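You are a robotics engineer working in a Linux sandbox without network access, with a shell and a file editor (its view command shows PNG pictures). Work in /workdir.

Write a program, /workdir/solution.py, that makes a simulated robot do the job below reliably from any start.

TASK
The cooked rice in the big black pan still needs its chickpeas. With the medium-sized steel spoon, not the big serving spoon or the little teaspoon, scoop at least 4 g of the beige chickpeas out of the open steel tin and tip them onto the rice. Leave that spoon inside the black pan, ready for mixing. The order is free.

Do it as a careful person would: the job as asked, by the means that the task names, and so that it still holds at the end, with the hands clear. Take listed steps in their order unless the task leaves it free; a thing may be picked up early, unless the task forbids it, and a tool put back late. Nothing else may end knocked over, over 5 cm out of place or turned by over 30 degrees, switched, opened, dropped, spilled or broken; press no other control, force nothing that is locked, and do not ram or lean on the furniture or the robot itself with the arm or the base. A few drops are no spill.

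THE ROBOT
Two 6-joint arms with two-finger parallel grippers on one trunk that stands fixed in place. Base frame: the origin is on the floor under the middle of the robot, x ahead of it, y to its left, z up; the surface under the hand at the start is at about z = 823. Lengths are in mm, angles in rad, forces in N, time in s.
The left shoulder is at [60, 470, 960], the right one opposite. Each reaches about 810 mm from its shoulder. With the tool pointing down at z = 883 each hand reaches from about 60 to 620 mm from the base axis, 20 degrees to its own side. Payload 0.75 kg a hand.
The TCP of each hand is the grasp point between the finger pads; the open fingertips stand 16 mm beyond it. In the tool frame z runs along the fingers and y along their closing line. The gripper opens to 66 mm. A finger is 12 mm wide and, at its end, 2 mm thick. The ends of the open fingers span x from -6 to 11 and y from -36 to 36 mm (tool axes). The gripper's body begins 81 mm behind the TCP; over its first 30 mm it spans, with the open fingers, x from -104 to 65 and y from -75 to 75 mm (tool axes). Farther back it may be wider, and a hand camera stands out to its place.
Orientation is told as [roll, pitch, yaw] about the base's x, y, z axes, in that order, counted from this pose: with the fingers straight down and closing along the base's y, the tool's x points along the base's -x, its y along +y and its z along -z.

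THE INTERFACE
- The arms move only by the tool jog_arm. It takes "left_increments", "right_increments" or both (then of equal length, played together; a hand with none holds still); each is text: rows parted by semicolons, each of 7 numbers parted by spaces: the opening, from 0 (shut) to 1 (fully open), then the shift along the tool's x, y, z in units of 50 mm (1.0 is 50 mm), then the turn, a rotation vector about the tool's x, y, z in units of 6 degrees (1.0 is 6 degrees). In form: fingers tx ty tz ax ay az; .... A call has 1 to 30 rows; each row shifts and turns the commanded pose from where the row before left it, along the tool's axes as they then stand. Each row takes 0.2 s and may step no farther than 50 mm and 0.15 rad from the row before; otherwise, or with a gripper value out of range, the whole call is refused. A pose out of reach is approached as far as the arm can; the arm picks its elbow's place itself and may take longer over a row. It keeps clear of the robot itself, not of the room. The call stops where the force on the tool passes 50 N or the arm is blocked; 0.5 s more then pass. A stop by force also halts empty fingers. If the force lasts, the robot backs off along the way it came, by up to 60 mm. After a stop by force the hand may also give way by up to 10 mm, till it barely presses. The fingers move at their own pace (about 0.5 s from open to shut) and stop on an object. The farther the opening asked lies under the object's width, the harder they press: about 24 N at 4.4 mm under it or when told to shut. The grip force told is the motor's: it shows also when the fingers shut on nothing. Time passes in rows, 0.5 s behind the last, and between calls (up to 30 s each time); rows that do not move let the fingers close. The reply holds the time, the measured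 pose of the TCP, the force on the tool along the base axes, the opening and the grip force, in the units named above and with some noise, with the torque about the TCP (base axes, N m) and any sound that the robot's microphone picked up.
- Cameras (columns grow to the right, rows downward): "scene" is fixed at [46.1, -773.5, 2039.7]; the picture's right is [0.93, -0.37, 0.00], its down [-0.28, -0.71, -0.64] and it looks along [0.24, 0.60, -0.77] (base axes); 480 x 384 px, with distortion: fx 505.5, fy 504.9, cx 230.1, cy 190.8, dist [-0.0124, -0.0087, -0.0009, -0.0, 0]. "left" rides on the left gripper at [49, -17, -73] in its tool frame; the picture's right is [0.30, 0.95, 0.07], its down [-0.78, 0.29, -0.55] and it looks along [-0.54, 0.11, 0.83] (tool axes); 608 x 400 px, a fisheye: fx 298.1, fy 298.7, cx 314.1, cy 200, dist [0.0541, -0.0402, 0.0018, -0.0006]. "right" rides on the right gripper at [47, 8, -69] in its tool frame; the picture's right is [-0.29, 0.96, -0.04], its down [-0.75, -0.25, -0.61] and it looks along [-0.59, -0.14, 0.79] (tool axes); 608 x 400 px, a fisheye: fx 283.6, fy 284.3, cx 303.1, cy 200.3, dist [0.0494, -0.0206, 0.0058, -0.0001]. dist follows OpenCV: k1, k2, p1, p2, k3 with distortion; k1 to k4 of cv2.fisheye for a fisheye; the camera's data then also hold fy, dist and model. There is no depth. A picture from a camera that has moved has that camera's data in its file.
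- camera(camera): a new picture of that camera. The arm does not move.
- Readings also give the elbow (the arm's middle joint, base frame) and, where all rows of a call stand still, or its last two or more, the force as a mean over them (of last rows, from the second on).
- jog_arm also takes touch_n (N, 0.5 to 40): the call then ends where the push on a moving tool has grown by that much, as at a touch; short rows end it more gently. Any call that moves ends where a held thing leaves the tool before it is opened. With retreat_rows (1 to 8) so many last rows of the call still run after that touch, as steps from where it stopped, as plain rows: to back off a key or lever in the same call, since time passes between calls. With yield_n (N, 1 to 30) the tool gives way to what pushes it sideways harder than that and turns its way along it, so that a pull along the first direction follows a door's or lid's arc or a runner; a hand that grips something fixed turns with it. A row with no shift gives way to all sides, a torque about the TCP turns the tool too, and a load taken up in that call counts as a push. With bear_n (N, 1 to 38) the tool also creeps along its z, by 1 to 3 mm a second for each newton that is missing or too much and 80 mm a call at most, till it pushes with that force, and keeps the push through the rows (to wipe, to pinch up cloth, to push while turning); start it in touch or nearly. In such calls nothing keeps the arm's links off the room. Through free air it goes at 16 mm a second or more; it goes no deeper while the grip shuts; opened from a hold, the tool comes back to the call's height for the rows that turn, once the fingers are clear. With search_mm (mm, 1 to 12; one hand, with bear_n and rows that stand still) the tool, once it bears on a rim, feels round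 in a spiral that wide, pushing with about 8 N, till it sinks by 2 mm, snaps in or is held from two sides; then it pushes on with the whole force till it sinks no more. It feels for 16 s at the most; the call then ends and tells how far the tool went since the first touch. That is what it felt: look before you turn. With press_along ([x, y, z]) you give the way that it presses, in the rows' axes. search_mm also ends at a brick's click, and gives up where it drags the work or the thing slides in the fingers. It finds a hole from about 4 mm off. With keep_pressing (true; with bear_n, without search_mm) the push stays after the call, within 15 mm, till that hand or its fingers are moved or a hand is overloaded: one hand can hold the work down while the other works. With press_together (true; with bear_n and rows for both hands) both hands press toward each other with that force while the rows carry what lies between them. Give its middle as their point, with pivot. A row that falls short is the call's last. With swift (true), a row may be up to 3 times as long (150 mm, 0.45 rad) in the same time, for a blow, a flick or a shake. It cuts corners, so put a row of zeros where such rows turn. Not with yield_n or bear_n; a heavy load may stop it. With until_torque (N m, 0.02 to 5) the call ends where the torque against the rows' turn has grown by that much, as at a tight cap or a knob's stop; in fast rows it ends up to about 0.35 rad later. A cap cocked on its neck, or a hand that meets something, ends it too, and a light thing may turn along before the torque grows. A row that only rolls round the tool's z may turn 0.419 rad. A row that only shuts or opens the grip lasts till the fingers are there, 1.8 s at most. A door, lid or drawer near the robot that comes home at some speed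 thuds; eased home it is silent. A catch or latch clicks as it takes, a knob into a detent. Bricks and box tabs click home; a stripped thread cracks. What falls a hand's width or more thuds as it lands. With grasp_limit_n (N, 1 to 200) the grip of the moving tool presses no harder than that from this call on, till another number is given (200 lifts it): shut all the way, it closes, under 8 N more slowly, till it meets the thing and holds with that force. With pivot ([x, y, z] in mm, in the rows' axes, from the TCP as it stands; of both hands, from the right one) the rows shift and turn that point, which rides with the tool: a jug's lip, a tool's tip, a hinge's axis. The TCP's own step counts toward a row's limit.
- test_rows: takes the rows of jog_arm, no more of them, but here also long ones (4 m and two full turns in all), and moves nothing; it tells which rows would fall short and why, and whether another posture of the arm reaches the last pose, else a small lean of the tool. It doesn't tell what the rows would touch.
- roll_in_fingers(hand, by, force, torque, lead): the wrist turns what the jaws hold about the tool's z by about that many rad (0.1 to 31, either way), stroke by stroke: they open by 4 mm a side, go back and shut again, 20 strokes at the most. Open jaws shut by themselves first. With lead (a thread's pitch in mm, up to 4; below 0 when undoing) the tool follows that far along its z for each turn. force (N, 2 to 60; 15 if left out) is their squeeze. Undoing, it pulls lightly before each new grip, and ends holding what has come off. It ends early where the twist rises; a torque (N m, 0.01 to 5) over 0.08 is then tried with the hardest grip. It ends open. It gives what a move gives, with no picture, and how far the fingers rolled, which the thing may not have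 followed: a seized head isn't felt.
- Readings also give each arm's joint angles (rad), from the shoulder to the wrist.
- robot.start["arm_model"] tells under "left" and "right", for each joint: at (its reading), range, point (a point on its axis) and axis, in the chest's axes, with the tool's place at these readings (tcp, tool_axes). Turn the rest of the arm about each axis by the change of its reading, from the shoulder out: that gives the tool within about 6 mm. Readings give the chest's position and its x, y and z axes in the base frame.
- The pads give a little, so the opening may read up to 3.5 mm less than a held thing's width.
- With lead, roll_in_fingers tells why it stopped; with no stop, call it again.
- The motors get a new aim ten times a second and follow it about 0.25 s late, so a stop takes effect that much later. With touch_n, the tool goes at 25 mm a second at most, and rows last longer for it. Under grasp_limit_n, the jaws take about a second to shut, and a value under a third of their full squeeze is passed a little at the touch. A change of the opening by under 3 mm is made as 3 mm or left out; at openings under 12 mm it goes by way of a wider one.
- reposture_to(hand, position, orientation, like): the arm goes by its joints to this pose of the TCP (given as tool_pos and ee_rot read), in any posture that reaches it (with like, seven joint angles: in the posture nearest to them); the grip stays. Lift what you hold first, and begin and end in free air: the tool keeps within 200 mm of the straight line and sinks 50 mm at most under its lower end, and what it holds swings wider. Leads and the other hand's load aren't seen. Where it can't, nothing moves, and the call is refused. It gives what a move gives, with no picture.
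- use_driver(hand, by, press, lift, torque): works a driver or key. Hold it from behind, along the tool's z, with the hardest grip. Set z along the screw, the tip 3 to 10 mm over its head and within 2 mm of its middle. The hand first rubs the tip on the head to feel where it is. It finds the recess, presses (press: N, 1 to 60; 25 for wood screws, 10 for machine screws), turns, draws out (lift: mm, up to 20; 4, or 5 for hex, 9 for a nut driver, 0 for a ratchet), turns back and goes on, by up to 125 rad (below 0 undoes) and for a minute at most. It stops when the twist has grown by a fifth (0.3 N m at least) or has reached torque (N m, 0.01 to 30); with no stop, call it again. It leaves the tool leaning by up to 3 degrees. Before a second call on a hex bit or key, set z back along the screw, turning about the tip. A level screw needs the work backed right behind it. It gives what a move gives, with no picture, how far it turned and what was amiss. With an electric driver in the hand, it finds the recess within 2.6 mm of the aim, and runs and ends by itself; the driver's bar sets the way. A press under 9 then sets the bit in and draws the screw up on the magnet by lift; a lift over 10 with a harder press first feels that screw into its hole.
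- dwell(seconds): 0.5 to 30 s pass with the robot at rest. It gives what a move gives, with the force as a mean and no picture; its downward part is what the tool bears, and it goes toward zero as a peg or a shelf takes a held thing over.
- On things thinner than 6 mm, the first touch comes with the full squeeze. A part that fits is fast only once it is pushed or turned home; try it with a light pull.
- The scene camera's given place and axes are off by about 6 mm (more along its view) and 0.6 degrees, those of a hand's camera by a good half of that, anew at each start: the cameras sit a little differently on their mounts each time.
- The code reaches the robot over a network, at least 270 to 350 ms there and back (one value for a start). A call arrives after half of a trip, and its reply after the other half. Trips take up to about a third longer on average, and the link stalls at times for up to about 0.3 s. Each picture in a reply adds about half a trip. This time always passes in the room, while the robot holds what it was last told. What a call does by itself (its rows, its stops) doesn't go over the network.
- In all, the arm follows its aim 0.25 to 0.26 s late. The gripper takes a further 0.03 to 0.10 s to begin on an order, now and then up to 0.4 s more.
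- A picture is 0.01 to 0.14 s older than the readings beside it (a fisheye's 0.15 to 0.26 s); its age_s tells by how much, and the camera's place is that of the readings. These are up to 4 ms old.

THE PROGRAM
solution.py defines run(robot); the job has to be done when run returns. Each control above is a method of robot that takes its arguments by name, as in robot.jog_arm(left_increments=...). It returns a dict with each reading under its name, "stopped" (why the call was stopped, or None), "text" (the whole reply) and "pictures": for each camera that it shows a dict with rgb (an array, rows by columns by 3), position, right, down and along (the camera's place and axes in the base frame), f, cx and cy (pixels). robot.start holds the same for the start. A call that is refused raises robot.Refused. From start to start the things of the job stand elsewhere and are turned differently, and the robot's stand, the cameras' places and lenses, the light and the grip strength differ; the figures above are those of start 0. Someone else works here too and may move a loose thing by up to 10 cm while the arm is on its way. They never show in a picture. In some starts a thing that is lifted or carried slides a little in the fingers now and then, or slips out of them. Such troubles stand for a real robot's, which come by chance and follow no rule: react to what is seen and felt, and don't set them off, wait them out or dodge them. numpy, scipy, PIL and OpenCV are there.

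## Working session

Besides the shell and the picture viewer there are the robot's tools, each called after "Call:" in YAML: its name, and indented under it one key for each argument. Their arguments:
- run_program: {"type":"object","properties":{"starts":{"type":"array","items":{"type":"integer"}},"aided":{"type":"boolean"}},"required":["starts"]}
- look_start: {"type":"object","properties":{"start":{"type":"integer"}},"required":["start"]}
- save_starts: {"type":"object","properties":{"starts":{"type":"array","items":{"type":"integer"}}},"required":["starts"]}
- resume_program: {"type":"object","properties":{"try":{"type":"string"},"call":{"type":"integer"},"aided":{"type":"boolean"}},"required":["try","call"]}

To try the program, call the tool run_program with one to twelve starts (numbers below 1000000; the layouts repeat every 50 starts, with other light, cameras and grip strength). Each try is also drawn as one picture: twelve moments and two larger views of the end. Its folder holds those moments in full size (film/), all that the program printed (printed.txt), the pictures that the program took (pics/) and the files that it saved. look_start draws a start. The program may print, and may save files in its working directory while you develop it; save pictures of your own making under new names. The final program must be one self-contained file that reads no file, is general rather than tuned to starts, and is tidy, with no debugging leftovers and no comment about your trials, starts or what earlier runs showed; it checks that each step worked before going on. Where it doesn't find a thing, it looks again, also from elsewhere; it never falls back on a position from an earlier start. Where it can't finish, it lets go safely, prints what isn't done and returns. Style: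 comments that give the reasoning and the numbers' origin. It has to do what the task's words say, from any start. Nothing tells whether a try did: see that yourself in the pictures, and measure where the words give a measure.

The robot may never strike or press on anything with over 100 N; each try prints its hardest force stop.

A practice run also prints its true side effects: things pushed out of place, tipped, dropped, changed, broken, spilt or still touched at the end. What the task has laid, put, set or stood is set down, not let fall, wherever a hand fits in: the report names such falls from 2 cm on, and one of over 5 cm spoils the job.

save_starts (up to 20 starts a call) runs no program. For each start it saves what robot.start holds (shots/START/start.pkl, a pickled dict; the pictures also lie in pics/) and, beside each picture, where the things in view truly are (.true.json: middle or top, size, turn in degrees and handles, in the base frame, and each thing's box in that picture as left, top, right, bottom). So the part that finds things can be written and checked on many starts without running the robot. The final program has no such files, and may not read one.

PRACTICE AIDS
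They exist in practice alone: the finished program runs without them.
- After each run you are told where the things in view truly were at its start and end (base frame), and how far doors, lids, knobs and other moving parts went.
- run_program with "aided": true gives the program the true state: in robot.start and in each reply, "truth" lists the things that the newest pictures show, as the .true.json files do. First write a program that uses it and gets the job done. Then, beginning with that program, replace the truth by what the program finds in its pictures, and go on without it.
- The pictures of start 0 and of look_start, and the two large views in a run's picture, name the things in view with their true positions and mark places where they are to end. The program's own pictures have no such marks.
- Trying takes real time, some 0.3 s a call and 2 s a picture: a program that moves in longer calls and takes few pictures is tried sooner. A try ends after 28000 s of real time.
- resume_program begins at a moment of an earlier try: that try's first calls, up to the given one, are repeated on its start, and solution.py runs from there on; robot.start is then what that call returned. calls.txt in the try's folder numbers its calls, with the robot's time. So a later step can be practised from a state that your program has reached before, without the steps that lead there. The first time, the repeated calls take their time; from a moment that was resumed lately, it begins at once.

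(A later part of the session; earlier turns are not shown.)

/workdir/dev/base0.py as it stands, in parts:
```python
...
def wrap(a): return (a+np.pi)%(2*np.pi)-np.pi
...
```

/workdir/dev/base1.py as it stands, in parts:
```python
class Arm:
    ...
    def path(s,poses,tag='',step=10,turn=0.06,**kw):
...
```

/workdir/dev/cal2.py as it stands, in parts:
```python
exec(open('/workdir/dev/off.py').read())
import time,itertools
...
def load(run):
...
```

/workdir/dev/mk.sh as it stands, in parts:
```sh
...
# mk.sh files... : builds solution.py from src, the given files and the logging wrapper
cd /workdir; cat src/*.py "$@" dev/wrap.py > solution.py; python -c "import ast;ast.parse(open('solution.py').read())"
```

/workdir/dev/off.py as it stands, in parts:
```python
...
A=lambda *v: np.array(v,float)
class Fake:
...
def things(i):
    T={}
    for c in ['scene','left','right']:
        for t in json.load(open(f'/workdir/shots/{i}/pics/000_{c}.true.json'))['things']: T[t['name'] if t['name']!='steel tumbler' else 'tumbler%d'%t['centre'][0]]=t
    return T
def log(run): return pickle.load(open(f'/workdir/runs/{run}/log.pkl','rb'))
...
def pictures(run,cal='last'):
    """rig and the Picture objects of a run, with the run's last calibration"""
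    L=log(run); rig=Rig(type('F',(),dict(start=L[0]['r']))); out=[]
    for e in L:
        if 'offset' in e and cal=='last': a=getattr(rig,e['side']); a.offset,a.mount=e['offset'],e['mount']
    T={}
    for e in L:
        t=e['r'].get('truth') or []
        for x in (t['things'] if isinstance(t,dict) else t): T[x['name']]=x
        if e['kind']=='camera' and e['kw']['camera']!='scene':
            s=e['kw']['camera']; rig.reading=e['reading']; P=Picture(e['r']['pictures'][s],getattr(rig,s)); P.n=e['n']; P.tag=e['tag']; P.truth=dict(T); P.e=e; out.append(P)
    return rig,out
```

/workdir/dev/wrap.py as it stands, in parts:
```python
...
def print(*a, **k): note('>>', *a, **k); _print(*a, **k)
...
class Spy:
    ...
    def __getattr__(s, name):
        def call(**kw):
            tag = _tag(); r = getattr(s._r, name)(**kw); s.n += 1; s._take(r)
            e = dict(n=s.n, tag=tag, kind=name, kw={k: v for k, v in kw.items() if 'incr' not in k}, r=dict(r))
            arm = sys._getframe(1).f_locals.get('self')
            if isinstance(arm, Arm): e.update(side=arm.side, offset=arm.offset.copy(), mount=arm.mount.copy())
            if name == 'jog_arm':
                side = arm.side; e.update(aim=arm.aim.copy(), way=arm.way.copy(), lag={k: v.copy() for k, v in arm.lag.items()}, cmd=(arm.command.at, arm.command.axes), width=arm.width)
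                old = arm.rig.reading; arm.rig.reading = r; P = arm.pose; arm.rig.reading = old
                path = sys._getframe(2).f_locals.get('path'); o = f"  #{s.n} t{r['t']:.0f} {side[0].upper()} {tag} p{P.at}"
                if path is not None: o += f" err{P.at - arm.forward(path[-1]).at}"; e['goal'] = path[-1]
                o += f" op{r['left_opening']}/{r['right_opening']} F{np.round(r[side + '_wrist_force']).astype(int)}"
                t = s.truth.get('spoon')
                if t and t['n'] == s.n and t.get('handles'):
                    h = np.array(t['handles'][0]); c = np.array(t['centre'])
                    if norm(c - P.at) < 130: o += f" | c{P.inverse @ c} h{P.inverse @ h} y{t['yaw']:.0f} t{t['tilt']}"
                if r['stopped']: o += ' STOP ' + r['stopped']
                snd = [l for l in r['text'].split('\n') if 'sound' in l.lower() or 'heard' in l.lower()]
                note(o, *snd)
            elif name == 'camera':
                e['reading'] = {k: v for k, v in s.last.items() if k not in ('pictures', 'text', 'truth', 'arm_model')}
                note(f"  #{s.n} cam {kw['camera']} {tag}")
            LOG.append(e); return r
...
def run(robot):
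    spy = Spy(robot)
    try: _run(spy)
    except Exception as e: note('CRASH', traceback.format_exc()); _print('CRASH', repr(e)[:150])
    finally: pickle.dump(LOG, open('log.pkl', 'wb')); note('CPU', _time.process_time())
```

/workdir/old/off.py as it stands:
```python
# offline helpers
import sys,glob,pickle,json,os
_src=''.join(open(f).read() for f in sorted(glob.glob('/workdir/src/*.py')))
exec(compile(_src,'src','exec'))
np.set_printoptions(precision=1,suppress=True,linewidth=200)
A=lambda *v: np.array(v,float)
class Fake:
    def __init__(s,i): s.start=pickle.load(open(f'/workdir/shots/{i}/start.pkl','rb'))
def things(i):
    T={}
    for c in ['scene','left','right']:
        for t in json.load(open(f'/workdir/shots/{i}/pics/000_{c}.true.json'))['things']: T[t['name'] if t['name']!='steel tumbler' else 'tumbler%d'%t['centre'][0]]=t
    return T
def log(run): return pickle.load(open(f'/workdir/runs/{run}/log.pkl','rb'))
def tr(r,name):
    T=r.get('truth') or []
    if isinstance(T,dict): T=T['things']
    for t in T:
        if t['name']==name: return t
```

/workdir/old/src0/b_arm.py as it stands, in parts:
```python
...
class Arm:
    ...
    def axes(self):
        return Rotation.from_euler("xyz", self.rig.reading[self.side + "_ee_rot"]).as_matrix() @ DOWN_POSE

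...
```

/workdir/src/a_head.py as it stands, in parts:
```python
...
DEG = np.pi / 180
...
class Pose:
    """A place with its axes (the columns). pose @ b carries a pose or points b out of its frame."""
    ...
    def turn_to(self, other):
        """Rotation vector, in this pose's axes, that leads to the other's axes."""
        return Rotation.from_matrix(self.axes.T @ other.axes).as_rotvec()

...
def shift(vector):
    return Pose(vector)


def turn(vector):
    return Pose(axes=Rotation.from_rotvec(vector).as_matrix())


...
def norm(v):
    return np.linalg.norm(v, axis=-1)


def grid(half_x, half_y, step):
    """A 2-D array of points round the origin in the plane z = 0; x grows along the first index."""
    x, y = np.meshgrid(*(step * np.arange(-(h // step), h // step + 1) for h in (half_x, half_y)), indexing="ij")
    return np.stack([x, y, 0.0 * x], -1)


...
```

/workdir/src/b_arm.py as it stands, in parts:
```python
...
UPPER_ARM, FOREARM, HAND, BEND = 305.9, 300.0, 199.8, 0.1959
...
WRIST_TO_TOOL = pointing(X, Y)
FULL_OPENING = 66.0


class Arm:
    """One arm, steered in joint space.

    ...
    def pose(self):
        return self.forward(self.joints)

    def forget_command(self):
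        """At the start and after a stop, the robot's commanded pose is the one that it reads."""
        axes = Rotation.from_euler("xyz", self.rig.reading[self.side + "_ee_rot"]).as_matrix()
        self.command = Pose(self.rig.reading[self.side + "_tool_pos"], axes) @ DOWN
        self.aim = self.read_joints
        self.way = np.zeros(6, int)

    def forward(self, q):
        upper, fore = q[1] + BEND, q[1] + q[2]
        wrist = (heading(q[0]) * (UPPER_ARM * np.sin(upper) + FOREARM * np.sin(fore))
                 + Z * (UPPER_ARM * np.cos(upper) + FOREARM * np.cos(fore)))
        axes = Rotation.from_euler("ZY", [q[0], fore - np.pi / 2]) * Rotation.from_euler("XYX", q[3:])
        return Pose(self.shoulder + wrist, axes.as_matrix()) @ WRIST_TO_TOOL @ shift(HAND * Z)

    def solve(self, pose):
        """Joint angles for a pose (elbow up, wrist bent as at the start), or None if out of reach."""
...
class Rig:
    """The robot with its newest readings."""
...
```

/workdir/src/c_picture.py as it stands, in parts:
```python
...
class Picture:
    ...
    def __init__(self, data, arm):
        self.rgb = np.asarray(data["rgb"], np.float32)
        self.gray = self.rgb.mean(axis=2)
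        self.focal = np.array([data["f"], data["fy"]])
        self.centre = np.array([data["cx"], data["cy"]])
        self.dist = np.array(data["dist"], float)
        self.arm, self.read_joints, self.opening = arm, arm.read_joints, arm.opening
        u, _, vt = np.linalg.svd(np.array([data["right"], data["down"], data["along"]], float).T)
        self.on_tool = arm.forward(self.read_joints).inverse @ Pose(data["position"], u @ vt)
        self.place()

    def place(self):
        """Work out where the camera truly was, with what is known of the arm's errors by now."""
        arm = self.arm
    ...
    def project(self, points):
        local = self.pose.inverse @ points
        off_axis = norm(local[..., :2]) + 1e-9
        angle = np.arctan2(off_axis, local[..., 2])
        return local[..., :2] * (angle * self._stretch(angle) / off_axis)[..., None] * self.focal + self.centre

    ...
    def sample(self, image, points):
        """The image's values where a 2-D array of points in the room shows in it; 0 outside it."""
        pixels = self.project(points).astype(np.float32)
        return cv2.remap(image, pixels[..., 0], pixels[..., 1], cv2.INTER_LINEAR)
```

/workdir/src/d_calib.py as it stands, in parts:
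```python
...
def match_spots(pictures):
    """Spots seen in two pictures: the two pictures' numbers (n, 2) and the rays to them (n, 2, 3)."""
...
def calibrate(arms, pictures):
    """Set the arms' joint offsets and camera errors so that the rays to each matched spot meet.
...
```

View /tmp/m.png

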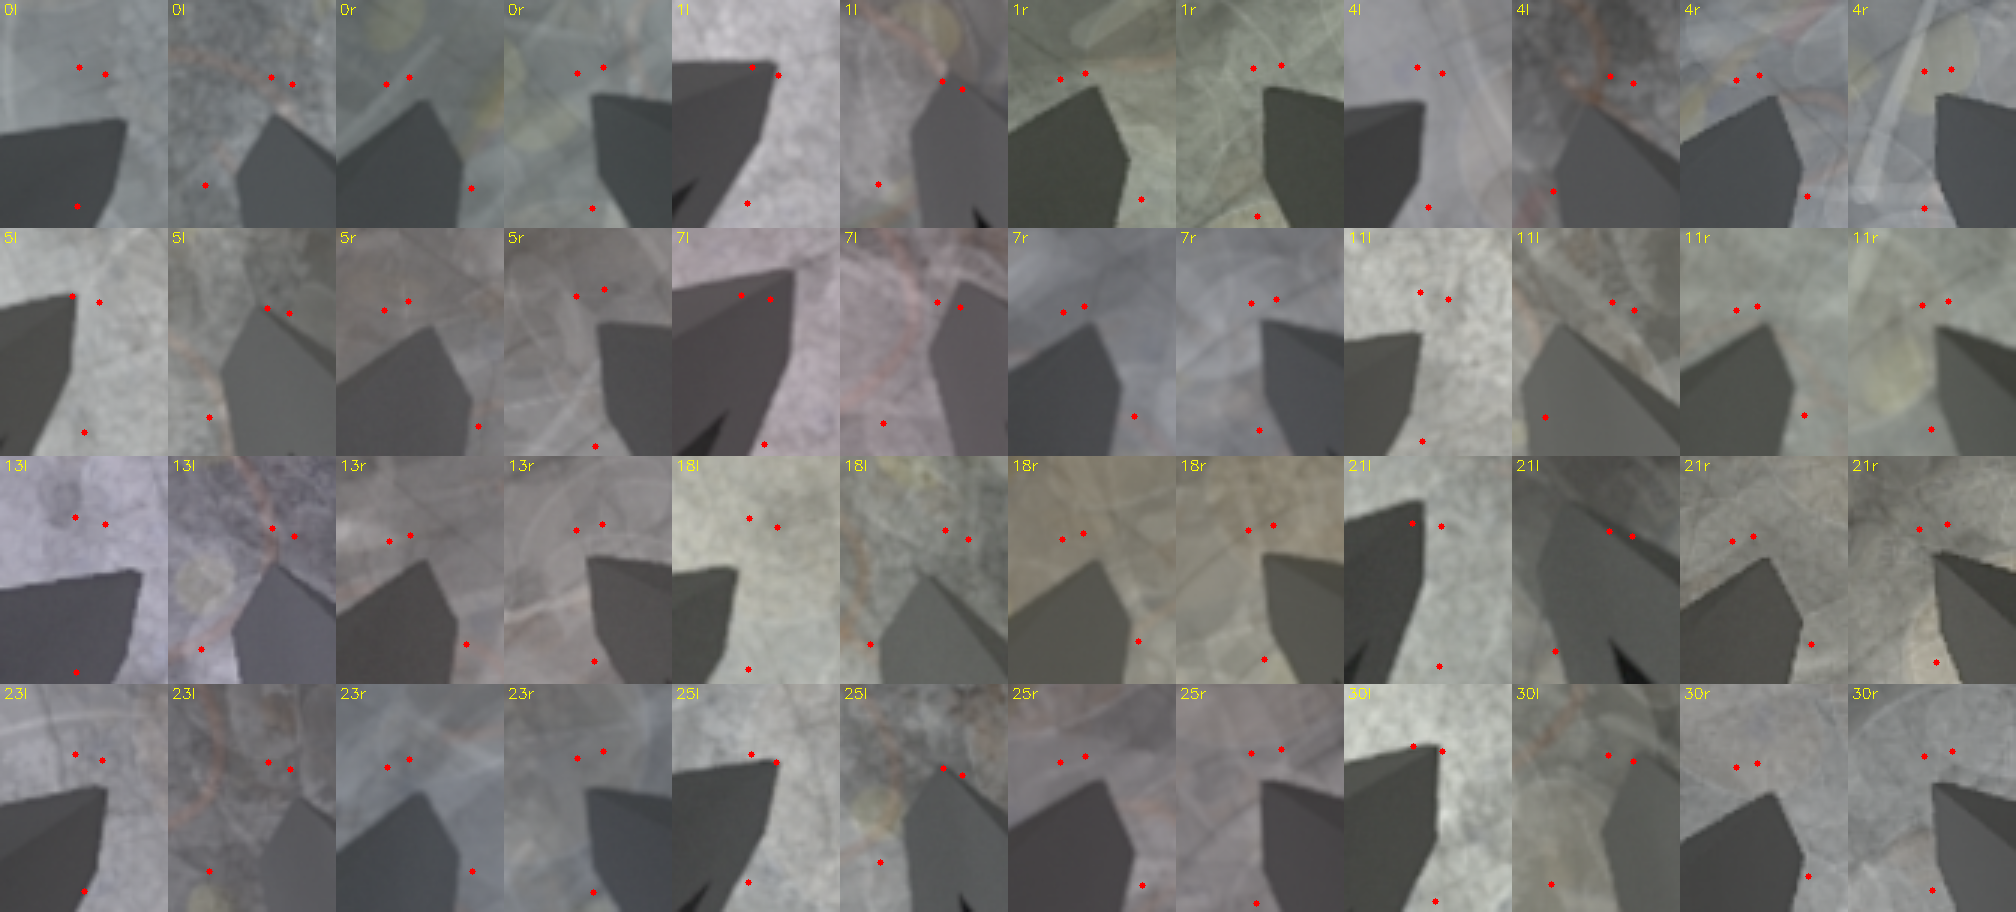

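```bash
cd /workdir && python - <<'EOF'
s=open('dev/wrap.py').read()
s=s.replace("e.update(side=arm.side, offset=arm.offset.copy(), mount=arm.mount.copy())","e.update(side=arm.side, cal={a.side: (a.offset.copy(), a.mount.copy()) for a in (arm.rig.left, arm.rig.right)})")
open('dev/wrap.py','w').write(s)
s=open('dev/off.py').read()
s=s.replace("""        if 'offset' in e and cal=='last': a=getattr(rig,e['side']); a.offset,a.mount=e['offset'],e['mount']
""","""        for k,v in e.get('cal',{}).items(): a=getattr(rig,k); a.offset,a.mount=v
""").replace("    return rig,out","""    if run.startswith('015'):
        f=f'/workdir/runs/{run}/cal.pkl'
        if not os.path.exists(f): calibrate((rig.left,rig.right),out[:20]); pickle.dump([(a.offset,a.mount) for a in (rig.left,rig.right)],open(f,'wb'))
        for a,v in zip((rig.left,rig.right),pickle.load(open(f,'rb'))): a.offset,a.mount=v
        for P in out: P.place()
    return rig,out""")
open('dev/off.py','w').write(s)
s=open('src/c_picture.py').read()
s=s.replace("""        self.place()

    def place""","""        self.place()
        self.clear = self._clear_part(arm.opening)

    def place""").replace("self.arm, self.read_joints, self.opening = arm, arm.read_joints, arm.opening","self.arm, self.read_joints = arm, arm.read_joints")
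s=s.replace("""        self.gray = self.rgb.mean(axis=2)
""","""        self.gray = self.rgb.mean(axis=2)
        self.light = np.log(self.gray + 8)  # contrasts in it do not depend on the exposure
""")
s+='''
    def _clear_part(self, opening):
        """1 where the picture shows the room, 0 on the fingers and outside the lens's round image."""
        rows, columns = np.indices(self.gray.shape)
        clear = (norm((np.dstack([columns, rows]) - self.centre) / self.focal) < 1.05).astype(np.uint8)
        for side in (1, -1):
            corners = (FINGER + Y * opening / 2) * [1, side, 1]
            edges = np.vstack([np.linspace(a, b, 8) for a, b in itertools.combinations(corners, 2)])
            cv2.fillConvexPoly(clear, cv2.convexHull(self.project(self.tool @ edges).astype(np.int32)), 0)
        return cv2.erode(clear, np.ones((15, 15))).astype(np.float32)

    def colour(self):
        """How much redder than blue each pixel is (log ratio), the camera's colour cast taken out."""
        rgb = np.log(cv2.GaussianBlur(self.rgb, (0, 0), 0.8) + 8)
        warmth = rgb[..., 0] - rgb[..., 2]
        return warmth - np.median(warmth[self.clear > 0])
'''
open('src/c_picture.py','w').write(s)
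s=open('src/b_arm.py').read()
s=s.replace("FULL_OPENING = 66.0\n","""FULL_OPENING = 66.0
# Corners of the shut finger on the +y side, in tool axes: a wedge that ends 16 mm beyond the TCP.
FINGER = np.array([[-3, 0, 16], [9, 0, 16], [9, 3, 16], [-30, 6, -55], [30, 6, -55], [-30, 28, -55], [30, 28, -55]])
FINGERTIP = np.array([3.0, 0, 16])
""")
open('src/b_arm.py','w').write(s)
EOF
cat > src/e_find.py <<'EOF'


# ----------------------------------------------------------- finding things

# Measured sizes of the things; a few percent more or less lie within all the margins used.
TIN_RADIUS, TIN_HEIGHT = 42.0, 100.0
TUMBLER_RADIUS, TUMBLER_HEIGHT = 37.0, 92.0
PAN_RADIUS, PAN_HEIGHT, RICE_RADIUS = 185.0, 113.0, 110.0  # the pan with its handles


def mosaic(pictures, images, points):
    """Mean of what the images show at the points, and how many of the pictures see each point."""
    total = sum(p.sample(image * p.clear, points) for p, image in zip(pictures, images))
    seen = sum(p.sample(p.clear, points) for p in pictures)
    return total / np.maximum(seen, 1e-3), seen


def find_level(pictures, points, rises):
    """The rise of the points (mm) at which the pictures agree best on a surface's fine pattern."""
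    patterns = [np.clip(cv2.GaussianBlur(p.light, (0, 0), 1) - cv2.GaussianBlur(p.light, (0, 0), 4), -0.05, 0.05)
                * p.clear for p in pictures]

    def agreement(rise):
        views = np.array([p.sample(pattern, points + rise * Z) for p, pattern in zip(pictures, patterns)])
        return (views.sum(axis=0) ** 2).sum() - (views**2).sum()

    return max(rises, key=agreement)


def find_discs(pictures, images, middle, reach, radius, step):
    """Level discs that are 1 in the images, ringed by 0: (contrast, centre) pairs, the best first."""
    points = grid(*np.add(reach, 1.3 * radius), step) + middle
    plan, seen = mosaic(pictures, images, points)
    seen = np.minimum(seen, 1)
    out = norm(grid(1.3 * radius, 1.3 * radius, step)) / radius

    def mean_over(inner, outer, unseen):
        ring = ((out >= inner) & (out < outer)).astype(np.float32)
        share = cv2.filter2D(seen, -1, ring / ring.sum())
        return np.where(share > 0.5, cv2.filter2D(plan * seen, -1, ring / ring.sum()) / (share + 1e-6), unseen)

    contrast = mean_over(0.7, 1, 0) - mean_over(1, 1.3, 1)
    peaks = np.argwhere((contrast == ndimage.maximum_filter(contrast, int(1.5 * radius / step))) & (contrast > 0.2))
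    return sorted(((contrast[i, j], points[i, j]) for i, j in peaks), key=lambda disc: -disc[0])


def tan_parts(picture):
    """The tin's lining and the chickpeas: about twice as red as blue, where the rest is grey."""
    return np.clip((picture.colour() - 0.2) / 0.25, 0, 1)


def bright_parts(picture):
    """What is much brighter than the counter, which fills at least a third of a view from above."""
    return np.clip((picture.light - np.percentile(picture.light[picture.clear > 0], 35) - 0.3) / 0.4, 0, 1)
EOF
cat > /tmp/t5.py <<'EOF'
exec(open('/workdir/dev/off.py').read())
import time
ims=[]
for s in (0,1,4,5,7,11,13,18,21,23,25,30):
    rig,Ps=pictures(f'015_start{s}'); Ps=Ps[:20]; T=things(s); z0=T['chickpea tin']['foot_top_z'][0]
    V=[P for P in Ps if P.tool.z[2]<-0.8]; t=time.time()
    z=820+find_level(V,grid(120,200,2)+[420,-250,820],np.arange(-25,26))
    d=find_discs(V,[tan_parts(P) for P in V],[430,-100,z+100],(250,330),42,2)
    d1=find_discs(V,[tan_parts(P) for P in V],d[0][1],(6,6),42,0.5)
    B=[bright_parts(P) for P in V]
    r=find_discs(V,B,[470,200,z+40],(220,250),110,4)
    lv=[find_level(V,grid(15,15,1)+r[0][1]+[a,b,-40],np.arange(10,70)) for a,b in ((0,0),(40,0),(-40,0),(0,40),(0,-40),(80,0),(-80,0),(0,80),(0,-80))]
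    tb=find_discs(V,B,[470,-200,z+92],(220,300),37,2)
    pl=find_level(V,grid(20,20,1)+d1[0][1]-100*Z,np.arange(10,70))
    print(s,len(V),'z',z-z0,'tin',[round(float(c),2) for c,_ in d[:3]],(d1[0][1]-T['chickpea tin']['centre'])[:2],'rice',[round(float(c),2) for c,_ in r[:3]],(r[0][1]-T['black cooking pan']['centre'])[:2],np.array(lv),'peas',pl,round(time.time()-t,1))
    print('    ',[(round(float(c),2),p[:2]) for c,p in tb[:6]],{tuple(x['centre'][:2]) for P in Ps for x in (P.e['r']['truth']) if x['name']=='steel tumbler'})
    ims.append(np.vstack([mosaic(V,I,grid(270,500,3)+[470,-50,z+h])[0][::-1,::-1] for I,h in (([tan_parts(P) for P in V],100),(B,92))]))
cv2.imwrite('/tmp/m.png',(255*np.vstack([np.hstack(ims[i:i+4]) for i in (0,4,8)])).astype(np.uint8))
EOF
python /tmp/t5.py
```

```text
0 10 z -1.0 tin [0.77, 0.21] [ 0.  -4.5] rice [0.47, 0.44, 0.29] [360. 263.] [10 10 10 10 23 10 10 10 63] peas 19 2.4
     [(0.74, array([572.,  72.])), (0.43, array([640., -68.])), (0.37, array([508.,  -4.])), (0.3, array([ 202., -548.])), (0.21, array([676., -86.])), (0.21, array([730., 100.]))] {(648.0, -63.0), (573.0, 77.0)}
1 10 z 1.0 tin [0.81] [-6.  5.] rice [0.58, 0.54, 0.48] [388.  -4.] [44 18 69 49 27 66 61 10 23] peas 35 2.2
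     [(0.81, array([ 516., -160.])), (0.77, array([ 510., -278.])), (0.36, array([ 408., -172.])), (0.31, array([738.,  66.])), (0.26, array([ 244., -228.])), (0.24, array([ 642., -260.]))] {(516.0, -286.0), (523.0, -165.0)}
4 10 z -1.0 tin [0.86, 0.24, 0.21] [ 2.5 -2. ] rice [0.45, 0.39, 0.23] [-19.  18.] [42 48 39 43 39 49 37 42 42] peas 33 1.9
     [(0.77, array([576.,  28.])), (0.7, array([560., -80.])), (0.4, array([ 300., -548.])), (0.33, array([348.,  66.])), (0.3, array([ 362., -548.])), (0.27, array([ 228., -196.]))] {(561.0, -75.0), (576.0, 33.0)}
5 10 z 0.0 tin [0.68, 0.22, 0.21] [ 5.5 -1. ] rice [0.43, 0.38, 0.26] [ 41. -26.] [42 38 46 43 45 50 48 41 39] peas 30 2.0
     [(0.77, array([690., -56.])), (0.41, array([ 202., -544.])), (0.4, array([ 202., -176.])), (0.35, array([ 726., -152.])), (0.34, array([510., -10.])), (0.3, array([604., 148.]))] {(750.0, -150.0), (686.0, -55.0)}
7 10 z -3.0 tin [0.78] [-1. -1.] rice [0.57, 0.42, 0.38] [388. -34.] [50 23 69 53 10 69 69 10 15] peas 35 2.0
     [(0.82, array([ 466., -136.])), (0.48, array([ 596., -222.])), (0.38, array([ 372., -116.])), (0.3, array([738., 102.])), (0.25, array([366.,  90.]))] {(467.0, -134.0), (600.0, -220.0)}
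11 10 z 0.0 tin [0.71] [ 5.5 -2. ] rice [0.49, 0.38, 0.21] [ 27. -14.] [43 41 48 49 41 35 41 47 39] peas 22 1.9
     [(0.71, array([628., -90.])), (0.48, array([ 676., -238.])), (0.37, array([ 202., -540.])), (0.32, array([ 530., -132.]))] {(673.0, -238.0), (623.0, -88.0)}
13 10 z 2.0 tin [0.83] [-4. -1.] rice [0.5, 0.49, 0.34] [359. -42.] [51 25 69 56 10 69 69 10 18] peas 37 1.9
     [(0.85, array([ 474., -142.])), (0.73, array([ 580., -190.])), (0.32, array([362., 148.])), (0.3, array([500., 148.])), (0.23, array([ 664., -276.])), (0.23, array([ 738., -494.]))] {(586.0, -188.0), (478.0, -141.0)}
18 10 z 0.0 tin [0.8, 0.22, 0.21] [1.5 0.5] rice [0.49, 0.26, 0.23] [ 9. 30.] [37 42 37 36 49 41 37 50 52] peas 59 1.9
     [(0.59, array([716., -26.])), (0.35, array([462., -52.])), (0.27, array([ 232., -548.])), (0.24, array([ 214., -170.])), (0.23, array([202.,  22.])), (0.23, array([ 526., -548.]))] {(722.0, -26.0)}
21 10 z -1.0 tin [0.81] [0.5 0. ] rice [0.51, 0.48, 0.24] [  7. -11.] [46 42 40 53 39 34 42 48 37] peas 36 1.9
     [(0.78, array([ 602., -174.])), (0.63, array([ 618., -298.])), (0.35, array([ 404., -188.])), (0.28, array([738.,  96.])), (0.27, array([202., 122.])), (0.21, array([726., -14.]))] {(620.0, -301.0), (604.0, -178.0)}
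23 10 z 1.0 tin [0.79] [3. 1.] rice [0.49, 0.31, 0.3] [13. 28.] [43 46 38 39 48 43 42 10 50] peas 61 1.8
     [(0.71, array([694., -70.])), (0.67, array([ 672., -196.])), (0.34, array([540., 148.])), (0.27, array([458., -70.])), (0.24, array([202., -64.])), (0.22, array([ 216., -106.]))] {(694.0, -72.0), (671.0, -198.0)}
25 10 z 1.0 tin [0.82] [ 3.5 -3.5] rice [0.47, 0.38, 0.34] [ 30. -21.] [41 39 47 41 43 37 45 40 42] peas 59 1.8
     [(0.83, array([546., -64.])), (0.55, array([ 624., -196.])), (0.39, array([448., -88.])), (0.25, array([738., 148.])), (0.24, array([ 236., -198.])), (0.21, array([374.,  86.]))] {(543.0, -60.0), (627.0, -191.0)}
30 10 z 2.0 tin [0.8, 0.2] [-2.  -0.5] rice [0.49, 0.44, 0.29] [  7. -15.] [45 40 41 49 38 34 43 41 39] peas 38 1.8
     [(0.76, array([ 546., -204.])), (0.7, array([ 560., -314.])), (0.3, array([738., 108.])), (0.27, array([ 436., -254.])), (0.24, array([736., -12.])), (0.21, array([340.,  62.]))] {(565.0, -314.0), (550.0, -204.0)}
```

View /tmp/m.png

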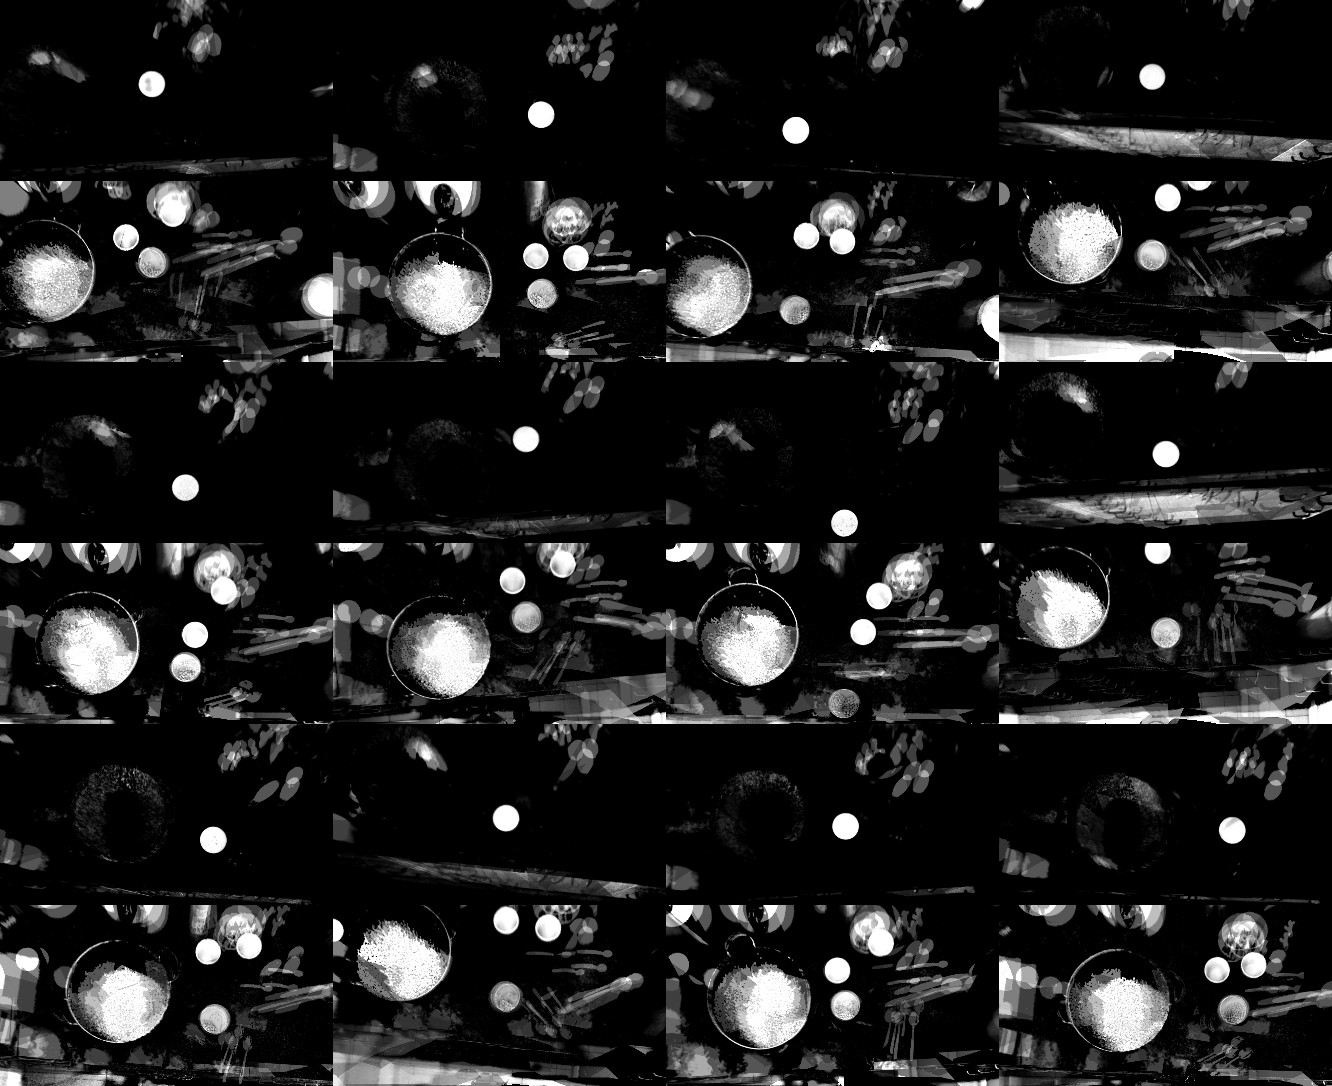

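```bash
cd /workdir && cat > /tmp/t6.py <<'EOF'
exec(open('/workdir/dev/off.py').read())
for s in (0,1,4,5,7,11,13,18,21,23,25,30):
    rig,Ps=pictures(f'015_start{s}'); Ps=Ps[:20]; T=things(s); c=A(*T['chickpea tin']['centre'])+50*Z
    o=[]
    for P in Ps:
        if P.sample(P.clear,grid(45,45,5)+c).min()<1: continue
        d=find_discs([P],[tan_parts(P)],c,(14,14),42,0.5)
        if d: v=P.pose.at-c; o.append((P.arm.side,*(d[0][1]-c)[:2],*(v[:2]/v[2])))
    a=np.array([x[1:] for x in o]); L=np.array([x[0]=='left' for x in o])
    M=np.zeros((len(a),2,3)); M[:,0,0]=M[:,1,1]=1; M[:,:,2]=-a[:,2:]
    x=np.linalg.lstsq(M.reshape(-1,3),a[:,:2].ravel(),rcond=None)[0]; r=a[:,:2]-M@x
    print(s,rig.reading['chest position'],'shift',x,'n',L.sum(),(~L).sum(),'L',r[L].mean(0),'R',r[~L].mean(0),'rms',r.std(0))
EOF
python /tmp/t6.py
```

```text
0 [-0.1, -0.2, 960.0] shift [-4.1 -0.2  2.3] n 1 2 L [ 2.6 -0.6] R [-1.3  0.3] rms [1.9 4.9]
1 [-0.0, -0.1, 959.9] shift [-5.9  5.   0.9] n 1 2 L [-0.5  0.4] R [ 0.2 -0.2] rms [0.5 0.3]
4 [0.1, 0.1, 960.1] shift [ 1.7 -2.5  0.7] n 1 0 L [-0. -0.] R [nan nan] rms [0. 0.]
5 [-0.1, -0.0, 960.1] shift [3.1 0.1 3.3] n 3 2 L [-0.3 -0. ] R [0.5 0.1] rms [1.3 0.7]
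7 [-0.0, 0.1, 959.9] shift [ 1.4 -2.5 -5.5] n 1 2 L [1.9 0.8] R [-0.9 -0.4] rms [1.5 1.2]
11 [-0.1, 0.1, 960.1] shift [ 6.3 -1.3 -0.1] n 1 7 L [-3.3  0.7] R [ 0.5 -0.1] rms [1.6 1.2]
13 [-0.2, -0.1, 960.0] shift [-2.9  0.7 -0.3] n 0 1 L [nan nan] R [0. 0.] rms [0. 0.]
18 [-0.0, 0.1, 960.0] shift [-1.2  1.   2.2] n 0 3 L [nan nan] R [ 0. -0.] rms [0.6 1.3]
21 [-0.2, -0.0, 959.9] shift [ 1.2 -0.  -0.6] n 1 5 L [3.9 0.4] R [-0.8 -0.1] rms [1.8 0.2]
23 [0.0, -0.0, 959.9] shift [2.8 1.7 1.6] n 1 4 L [-0.3 -0.8] R [0.1 0.2] rms [0.5 0.9]
25 [-0.1, 0.1, 960.0] shift [ 2.9 -3.1  2.1] n 0 3 L [nan nan] R [-0.  0.] rms [0.4 0.4]
30 [-0.1, -0.0, 960.0] shift [-2.1 -0.3  2.1] n 0 7 L [nan nan] R [-0.  0.] rms [0.9 0.5]/tmp/t6.py:12: RuntimeWarning: Mean of empty slice.
  print(s,rig.reading['chest position'],'shift',x,'n',L.sum(),(~L).sum(),'L',r[L].mean(0),'R',r[~L].mean(0),'rms',r.std(0))
numpy/_core/_methods.py:136: RuntimeWarning: invalid value encountered in divide
  ret = um.true_divide(
```

```bash
cd /workdir && cat > dev/cal5.py <<'EOF'
exec(open('/workdir/dev/off.py').read())
from scipy.sparse import coo_matrix
from scipy.sparse.csgraph import connected_components
np.set_printoptions(precision=2)
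def data(s):
    rig,Ps=pictures(f'015_start{s}'); Ps=Ps[:20]; f=f'/tmp/m015_{s}.pkl'
    if not os.path.exists(f): pickle.dump(match_spots(Ps),open(f,'wb'))
    return rig,Ps,*pickle.load(open(f,'rb'))
def tracks(Ps,num,rays):
    pl=np.array([p.pose.at for p in Ps])[num]; b=np.einsum("nkij,nkj->nki",np.array([p.pose.axes for p in Ps])[num],rays)
    n=np.cross(np.diff(pl,axis=1),b); e=(n[:,0]*b[:,1]).sum(1)/norm(norm(n))*290
    pair=num@[20,1]; u=abs(e)<1.5; u&=np.bincount(pair,u)[pair]>=5
    obs,idx=np.unique(np.c_[num[u].ravel(),rays[u].reshape(-1,3)],axis=0,return_inverse=True); idx=idx.reshape(-1,2)
    _,lab=connected_components(coo_matrix((np.ones(len(idx)),idx.T),(len(obs),)*2),directed=False)
    return obs[:,0].astype(int),obs[:,1:],lab,np.median(abs(e[u]))
def tri(poses,v,r,lab):
    c=np.array([p.at for p in poses])[v]; R=np.array([p.axes for p in poses])[v]; d=np.einsum('nij,nj->ni',R,r)
    M=np.eye(3)-d[:,:,None]*d[:,None]; S=np.zeros((lab.max()+1,3,3))+1e-9*np.eye(3); t=np.zeros((lab.max()+1,3)); np.add.at(S,lab,M); np.add.at(t,lab,np.einsum('nij,nj->ni',M,c))
    Xp=np.linalg.solve(S,t[...,None])[...,0]; w=Xp[lab]-c
    return (w/norm(w)[:,None]-d)*290,Xp
def grav(arm,q):
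    def U(q):
        P=arm.forward(q); return (P.at-120*P.z)[2]+0.5*(P.at-200*P.z)[2]+UPPER_ARM*np.cos(q[1]+BEND)
    return np.array([-(U(q+1e-4*d)-U(q))/1e-4 for d in np.eye(6)])/100
def ways(s,Ps):
    w={};o={}
    for e in log(f'015_start{s}'):
        if e['kind']=='jog_arm': w[e['side']]=e['way']
        elif e['kind']=='camera': o[e['n']]=w[e['side']]
    return [o[P.n] for P in Ps]
B=[1,.4,.4,3,3,3,3,3,3,.3,.3,.3]
MODELS=dict(offs=B+[0]*22,grav=B+[0,.2,.2,.5,.5,0]+[0]*16,back=B+[0]*6+[.2]*6+[0]*10,base=B+[0]*12+[3,3,3,.3,.3]+[0]*5,lens=B+[0]*17+[.01,.01,0,0,0],all=B+[0,.2,.2,.5,.5,0]+[.2]*6+[3,3,3,.3,.3]+[.01,.01,0,0,0])
def poses(Ps,x):
    o=[]
    for P in Ps:
        y=x[int(P.arm.side=='right')]; sh=P.arm.shoulder
        o.append(shift(sh+y[24:27])@turn(A(*y[27:29],0)*DEG)@shift(-sh)@P.arm.forward(P.read_joints+(y[:6]+y[12:18]*P.G+y[18:24]*P.w)*DEG)@shift(P.on_tool.at+y[6:9])@turn(y[9:12]*DEG)@Pose(axes=P.on_tool.axes))
    return o
def lens(Ps,x,v,r):
    k=x[[int(P.arm.side=='right') for P in Ps]][v][:,29:31]; t=np.arccos(r[:,2]); t2=t*(1+k[:,0]+k[:,1]*t*t)
    return np.c_[r[:,:2]*(np.sin(t2)/np.sin(t))[:,None],np.cos(t2)]
if __name__=='__main__':
  for s in map(int,sys.argv[2:]):
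    rig,Ps,num,rays=data(s); v,r,lab,me=tracks(Ps,num,rays); T=things(s); c=A(*T['chickpea tin']['centre'])+50*Z
    for P,w in zip(Ps,ways(s,Ps)): P.G=grav(P.arm,P.read_joints); P.w=w
    e,Xp=tri([P.pose for P in Ps],v,r,lab); ok=np.bincount(lab,norm(e)>5)[lab]==0; v,r=v[ok],r[ok]; lab=np.unique(lab[ok],return_inverse=True)[1]
    cross=((np.bincount(lab,v<9)>0)&(np.bincount(lab,v>=9)>0)); print(s,'epi %.2f'%me,'obs',len(v),'tracks',lab.max(),'cross',cross.sum(),'cross3',(cross&(np.bincount(lab)>2)).sum())
    tan=[tan_parts(P) for P in Ps]
    for name in sys.argv[1].split(','):
        pr=np.tile(MODELS[name],2); on=pr>0
        def full(y): x=np.zeros(len(pr)); x[on]=y*pr[on]; return x.reshape(2,-1)
        def res(y):
            x=full(y); e=tri(poses(Ps,x),v,lens(Ps,x,v,r),lab)[0]/.4; n=norm(e)[:,None]+1e-9; return np.r_[(e/n*np.sqrt(np.log1p(n*n))).ravel(),y]
        x0=np.zeros((2,34))
        for i,a in enumerate((rig.left,rig.right)): x0[i,:12]=np.r_[a.offset/DEG,a.mount[:3],a.mount[3:]/DEG]
        f=optimize.least_squares(res,x0.ravel()[on]/pr[on],max_nfev=8); x=full(f.x)
        for P,p in zip(Ps,poses(Ps,x)): P.pose=p
        d=[(find_discs(Ps[k],tan[k],c,(14,14),42,0.5)[0][1]-c)[:2] for k in (slice(3,9),slice(12,20))]
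        print('  ',name,'cost %.0f'%f.cost,'tin L,R',*d,x[0,12:][on[12:34]] if name!='all' else '',x[1,12:][on[12:34]] if name!='all' else '')
EOF
export OMP_NUM_THREADS=1 OPENBLAS_NUM_THREADS=1; (python dev/cal5.py offs,grav,back,base,lens,all 0 1 5 > /tmp/a.txt 2>&1 &  python dev/cal5.py offs,grav,back,base,lens,all 7 11 21 > /tmp/b.txt 2>&1; wait); cat /tmp/a.txt /tmp/b.txt
```

```text
0 epi 0.21 obs 4690 tracks 1674 cross 681 cross3 437
   offs cost 1325 tin L,R [-1.  -4.5] [ 0. -5.] [] []
   grav cost 1288 tin L,R [-1.5 -4. ] [-0.5 -4. ] [ 0.02 -0.13  0.09  0.02] [-0.01 -0.   -0.04 -0.06]
   back cost 1206 tin L,R [-2.5 -4. ] [-0.5 -4.5] [ 0.    0.01 -0.04 -0.01 -0.06 -0.04] [ 0.    0.01 -0.   -0.02 -0.03  0.01]
   base cost 1256 tin L,R [-0.5 -4. ] [ 0.5 -5. ] [-0.39  0.12  0.42 -0.06  0.23] [ 0.39 -0.12 -0.42 -0.01 -0.23]
   lens cost 1320 tin L,R [-1.5 -4. ] [ 0.  -4.5] [ 0. -0.] [-0. -0.]
   all cost 1171 tin L,R [-1. -4.] [ 0.  -4.5]  
1 epi 0.25 obs 2918 tracks 1150 cross 352 cross3 203
   offs cost 900 tin L,R [-6.  5.] [-5.5  4.5] [] []
   grav cost 838 tin L,R [-6.  4.] [-5.5  4.5] [ 0.02 -0.04  0.23  0.02] [ 0.01  0.08 -0.22 -0.46]
   back cost 822 tin L,R [-6.5  5.5] [-6.  5.] [-0.01  0.02 -0.   -0.06 -0.02 -0.04] [ 0.02 -0.02 -0.04 -0.02 -0.04  0.03]
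   base cost 845 tin L,R [-5.  4.] [-4.5  4.5] [-0.65  0.23 -0.82  0.18  0.3 ] [ 0.65 -0.23  0.82 -0.05 -0.31]
   lens cost 898 tin L,R [-6.  5.] [-5.5  4.5] [-0. -0.] [ 0. -0.]
   all cost 773 tin L,R [-5.5  2.5] [-4.5  4. ]  
5 epi 0.23 obs 3776 tracks 1395 cross 603 cross3 344
   offs cost 1136 tin L,R [ 6. -1.] [6.5 0. ] [] []
   grav cost 1091 tin L,R [ 4.5 -0.5] [6.5 0. ] [ 0.02  0.01  0.14 -0.07] [-0.02 -0.09 -0.04  0.16]
   back cost 1097 tin L,R [ 5. -1.] [6.5 0. ] [-0.    0.05  0.03 -0.01 -0.   -0.  ] [ 0.    0.    0.02 -0.01 -0.01  0.01]
   base cost 1104 tin L,R [ 7.  -0.5] [7.  0.5] [-0.65 -0.4  -0.25  0.09  0.17] [ 0.65  0.4   0.25 -0.04 -0.17]
   lens cost 1121 tin L,R [ 5.5 -1. ] [6. 0.] [-0. -0.] [-0.  0.]
   all cost 1062 tin L,R [6. 0.] [6.5 1. ]  
7 epi 0.25 obs 3471 tracks 1304 cross 521 cross3 293
   offs cost 1103 tin L,R [-3.  2.] [-2.  -1.5] [] []
   grav cost 1063 tin L,R [-3.  2.] [-2.  -0.5] [ 0.02 -0.03  0.16 -0.03] [-0.01  0.11 -0.11 -0.31]
   back cost 1051 tin L,R [-3.5  2.5] [-2.5 -1. ] [ 0.01  0.04 -0.   -0.02 -0.05 -0.01] [-0.   -0.03  0.    0.   -0.01  0.01]
   base cost 1001 tin L,R [-1.5 -0.5] [-1.  -1.5] [-0.06 -1.21  0.5   0.1   0.36] [ 0.06  1.21 -0.5  -0.19 -0.36]
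   lens cost 1096 tin L,R [-3.   1.5] [-2.  -1.5] [-0.  0.] [ 0. -0.]
   all cost 973 tin L,R [-1.5 -0.5] [-1.5 -1.5]  
11 epi 0.21 obs 4074 tracks 1474 cross 552 cross3 308
   offs cost 1242 tin L,R [ 5. -1.] [ 6.5 -1.5] [] []
   grav cost 1213 tin L,R [ 5.  -0.5] [ 6.  -1.5] [ 0.   -0.08  0.03 -0.  ] [-0.    0.06  0.05 -0.26]
   back cost 1190 tin L,R [ 4.5 -0.5] [ 6.  -1.5] [ 0.   -0.   -0.04 -0.01 -0.03 -0.01] [-0.   -0.01 -0.02 -0.03 -0.01 -0.02]
   base cost 1176 tin L,R [ 5.5 -2.5] [ 6.5 -2. ] [ 0.32 -0.87  1.04 -0.02  0.15] [-0.32  0.87 -1.04 -0.15 -0.15]
   lens cost 1240 tin L,R [ 5. -1.] [ 6.5 -1.5] [-0.  0.] [ 0. -0.]
   all cost 1134 tin L,R [ 5.5 -2.5] [ 6.5 -2. ]  
21 epi 0.22 obs 2444 tracks 959 cross 309 cross3 165
   offs cost 694 tin L,R [0. 1.] [0.5 1. ] [] []
   grav cost 683 tin L,R [0. 1.] [1. 1.] [ 0.01 -0.07  0.01  0.09] [-0.    0.09 -0.1  -0.29]
   back cost 680 tin L,R [0. 1.] [0.5 1. ] [-0.   -0.   -0.02 -0.01 -0.02 -0.03] [-0.01 -0.02 -0.    0.    0.01  0.01]
   base cost 678 tin L,R [ 0.  -0.5] [0.5 0. ] [ 0.6   0.34  0.49 -0.02  0.2 ] [-0.6  -0.35 -0.49 -0.06 -0.19]
   lens cost 693 tin L,R [0. 1.] [0.5 1. ] [-0. -0.] [-0. -0.]
   all cost 652 tin L,R [ 0.5 -1. ] [ 1.  -0.5]  
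```

```bash
cd /workdir && python - <<'EOF'
exec(open('/workdir/dev/off.py').read())
np.set_printoptions(precision=3)
r=Fake(1).start
for s in ('left','right'):
    m=r['arm_model'][s]
    print(m)
for s in (1,7):
  L=log(f'015_start{s}'); rig=Rig(type('F',(),dict(start=L[0]['r'])))
  for e in L[::5]:
    if 't' in e['r']:
        rig.reading=e['r']; o=[]
        for a in (rig.left,rig.right):
            a.forget_command(); o+=[a.command.at-a.pose.at, a.pose.axes@a.pose.turn_to(a.command)/DEG]
        print(*o,e['r']['chest axes'][2])
EOF
```

```text
{'at': [1.08053, 0.65345, 0.0, 0.37088, -0.00035, 2.09492, 1.07931], 'range': [[-3.05433, 3.05433], [-1.81514, 1.22173], [0.0, 0.0], [0.03491, 3.10669], [-3.05433, 3.05433], [-1.8326, 2.19911], [-3.05433, 3.05433]], 'point': [[60.0, 470.0, -48.1], [60.0, 470.0, 0.0], [60.0, 470.0, 0.0], [168.1, 267.4, 202.0], [248.6, 116.7, 306.0], [288.8, 41.3, 357.9], [290.0, 39.2, 253.2]], 'axis': [[0.0, 0.0, -1.0], [0.8822, 0.4709, 0.0], [0.0, 0.0, 0.0], [0.8822, 0.4709, 0.0], [-0.4023, 0.7537, -0.5197], [0.8821, 0.4711, 0.0004], [-0.0109, 0.0196, 0.9997]], 'slides': [False, False, False, False, False, False, False], 'tcp': [291.1, 37.4, 158.2], 'tool_axes': [[-0.9999, 0.0001, -0.0117], [0.0003, 0.9998, -0.0196], [0.0117, -0.0196, -0.9997]]}
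{'at': [1.04057, 0.14573, 0.0, 1.18473, -0.0007, 1.82457, 1.0383], 'range': [[-3.05433, 3.05433], [-1.81514, 1.22173], [0.0, 0.0], [0.03491, 3.10669], [-3.05433, 3.05433], [-1.8326, 2.19911], [-3.05433, 3.05433]], 'point': [[60.0, -470.0, -48.0], [60.0, -470.0, 0.0], [60.0, -470.0, 0.0], [111.8, -381.6, 288.2], [210.1, -214.0, 335.8], [259.2, -130.2, 359.6], [258.6, -131.5, 254.8]], 'axis': [[0.0, 0.0, 1.0], [-0.8627, 0.5058, 0.0], [0.0, 0.0, 0.0], [-0.8627, 0.5058, 0.0], [0.4912, 0.8379, 0.238], [-0.8626, 0.5059, -0.0007], [-0.0063, -0.012, -0.9999]], 'slides': [False, False, False, False, False, False, False], 'tcp': [258.0, -132.6, 159.8], 'tool_axes': [[-1.0, -0.0012, 0.0055], [-0.0012, 0.9999, -0.012], [-0.0055, -0.012, -0.9999]]}
[ 0.062  0.097 -0.444] [ 0.153 -0.022  0.052] [-0.064 -0.295  0.428] [ 0.024 -0.133  0.002] [0.0, 0.0, 1.0]
[ 0.056 -0.326  0.147] [-0.036 -0.004 -0.046] [-0.345 -0.114 -0.04 ] [ 0.055  0.003 -0.113] [0.0, 0.0, 1.0]
[0.057 0.01  0.241] [-0.009 -0.045  0.017] [-0.343  0.118 -0.14 ] [0.055 0.003 0.002] [0.0, 0.0, 1.0]
[0.023 0.033 0.417] [-0.027 -0.116  0.036] [-0.278 -0.066 -0.239] [ 0.006  0.017 -0.148] [0.0, 0.0, 1.0]
[0.023 0.033 0.417] [-0.027 -0.116  0.036] [-0.069  0.25   0.128] [ 0.03  -0.021 -0.06 ] [0.0, 0.0, 1.0]
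[ 0.221  0.243 -0.094] [-0.013 -0.059 -0.001] [-0.081  0.017 -0.229] [ 0.055 -0.016  0.001] [0.0, 0.0, 1.0]
[ 0.35   0.577 -0.11 ] [0.004 0.014 0.068] [ 0.361 -0.077  0.226] [-0.002 -0.172 -0.015] [0.0, 0.0, 1.0]
[ 0.252  0.339 -0.231] [-0.041  0.014  0.095] [-0.038 -0.067  0.219] [ 0.001 -0.057 -0.013] [0.0, 0.0, 1.0]
[ 0.266 -0.037 -0.179] [ 0.08  -0.016  0.102] [-0.119  0.26   0.388] [ 0.079 -0.105 -0.052] [0.0, 0.0, 1.0]
[ 0.385 -0.035  0.113] [ 0.081 -0.073  0.102] [-0.049 -0.15  -0.387] [ 0.011 -0.01  -0.068] [0.0, 0.0, 1.0]
```

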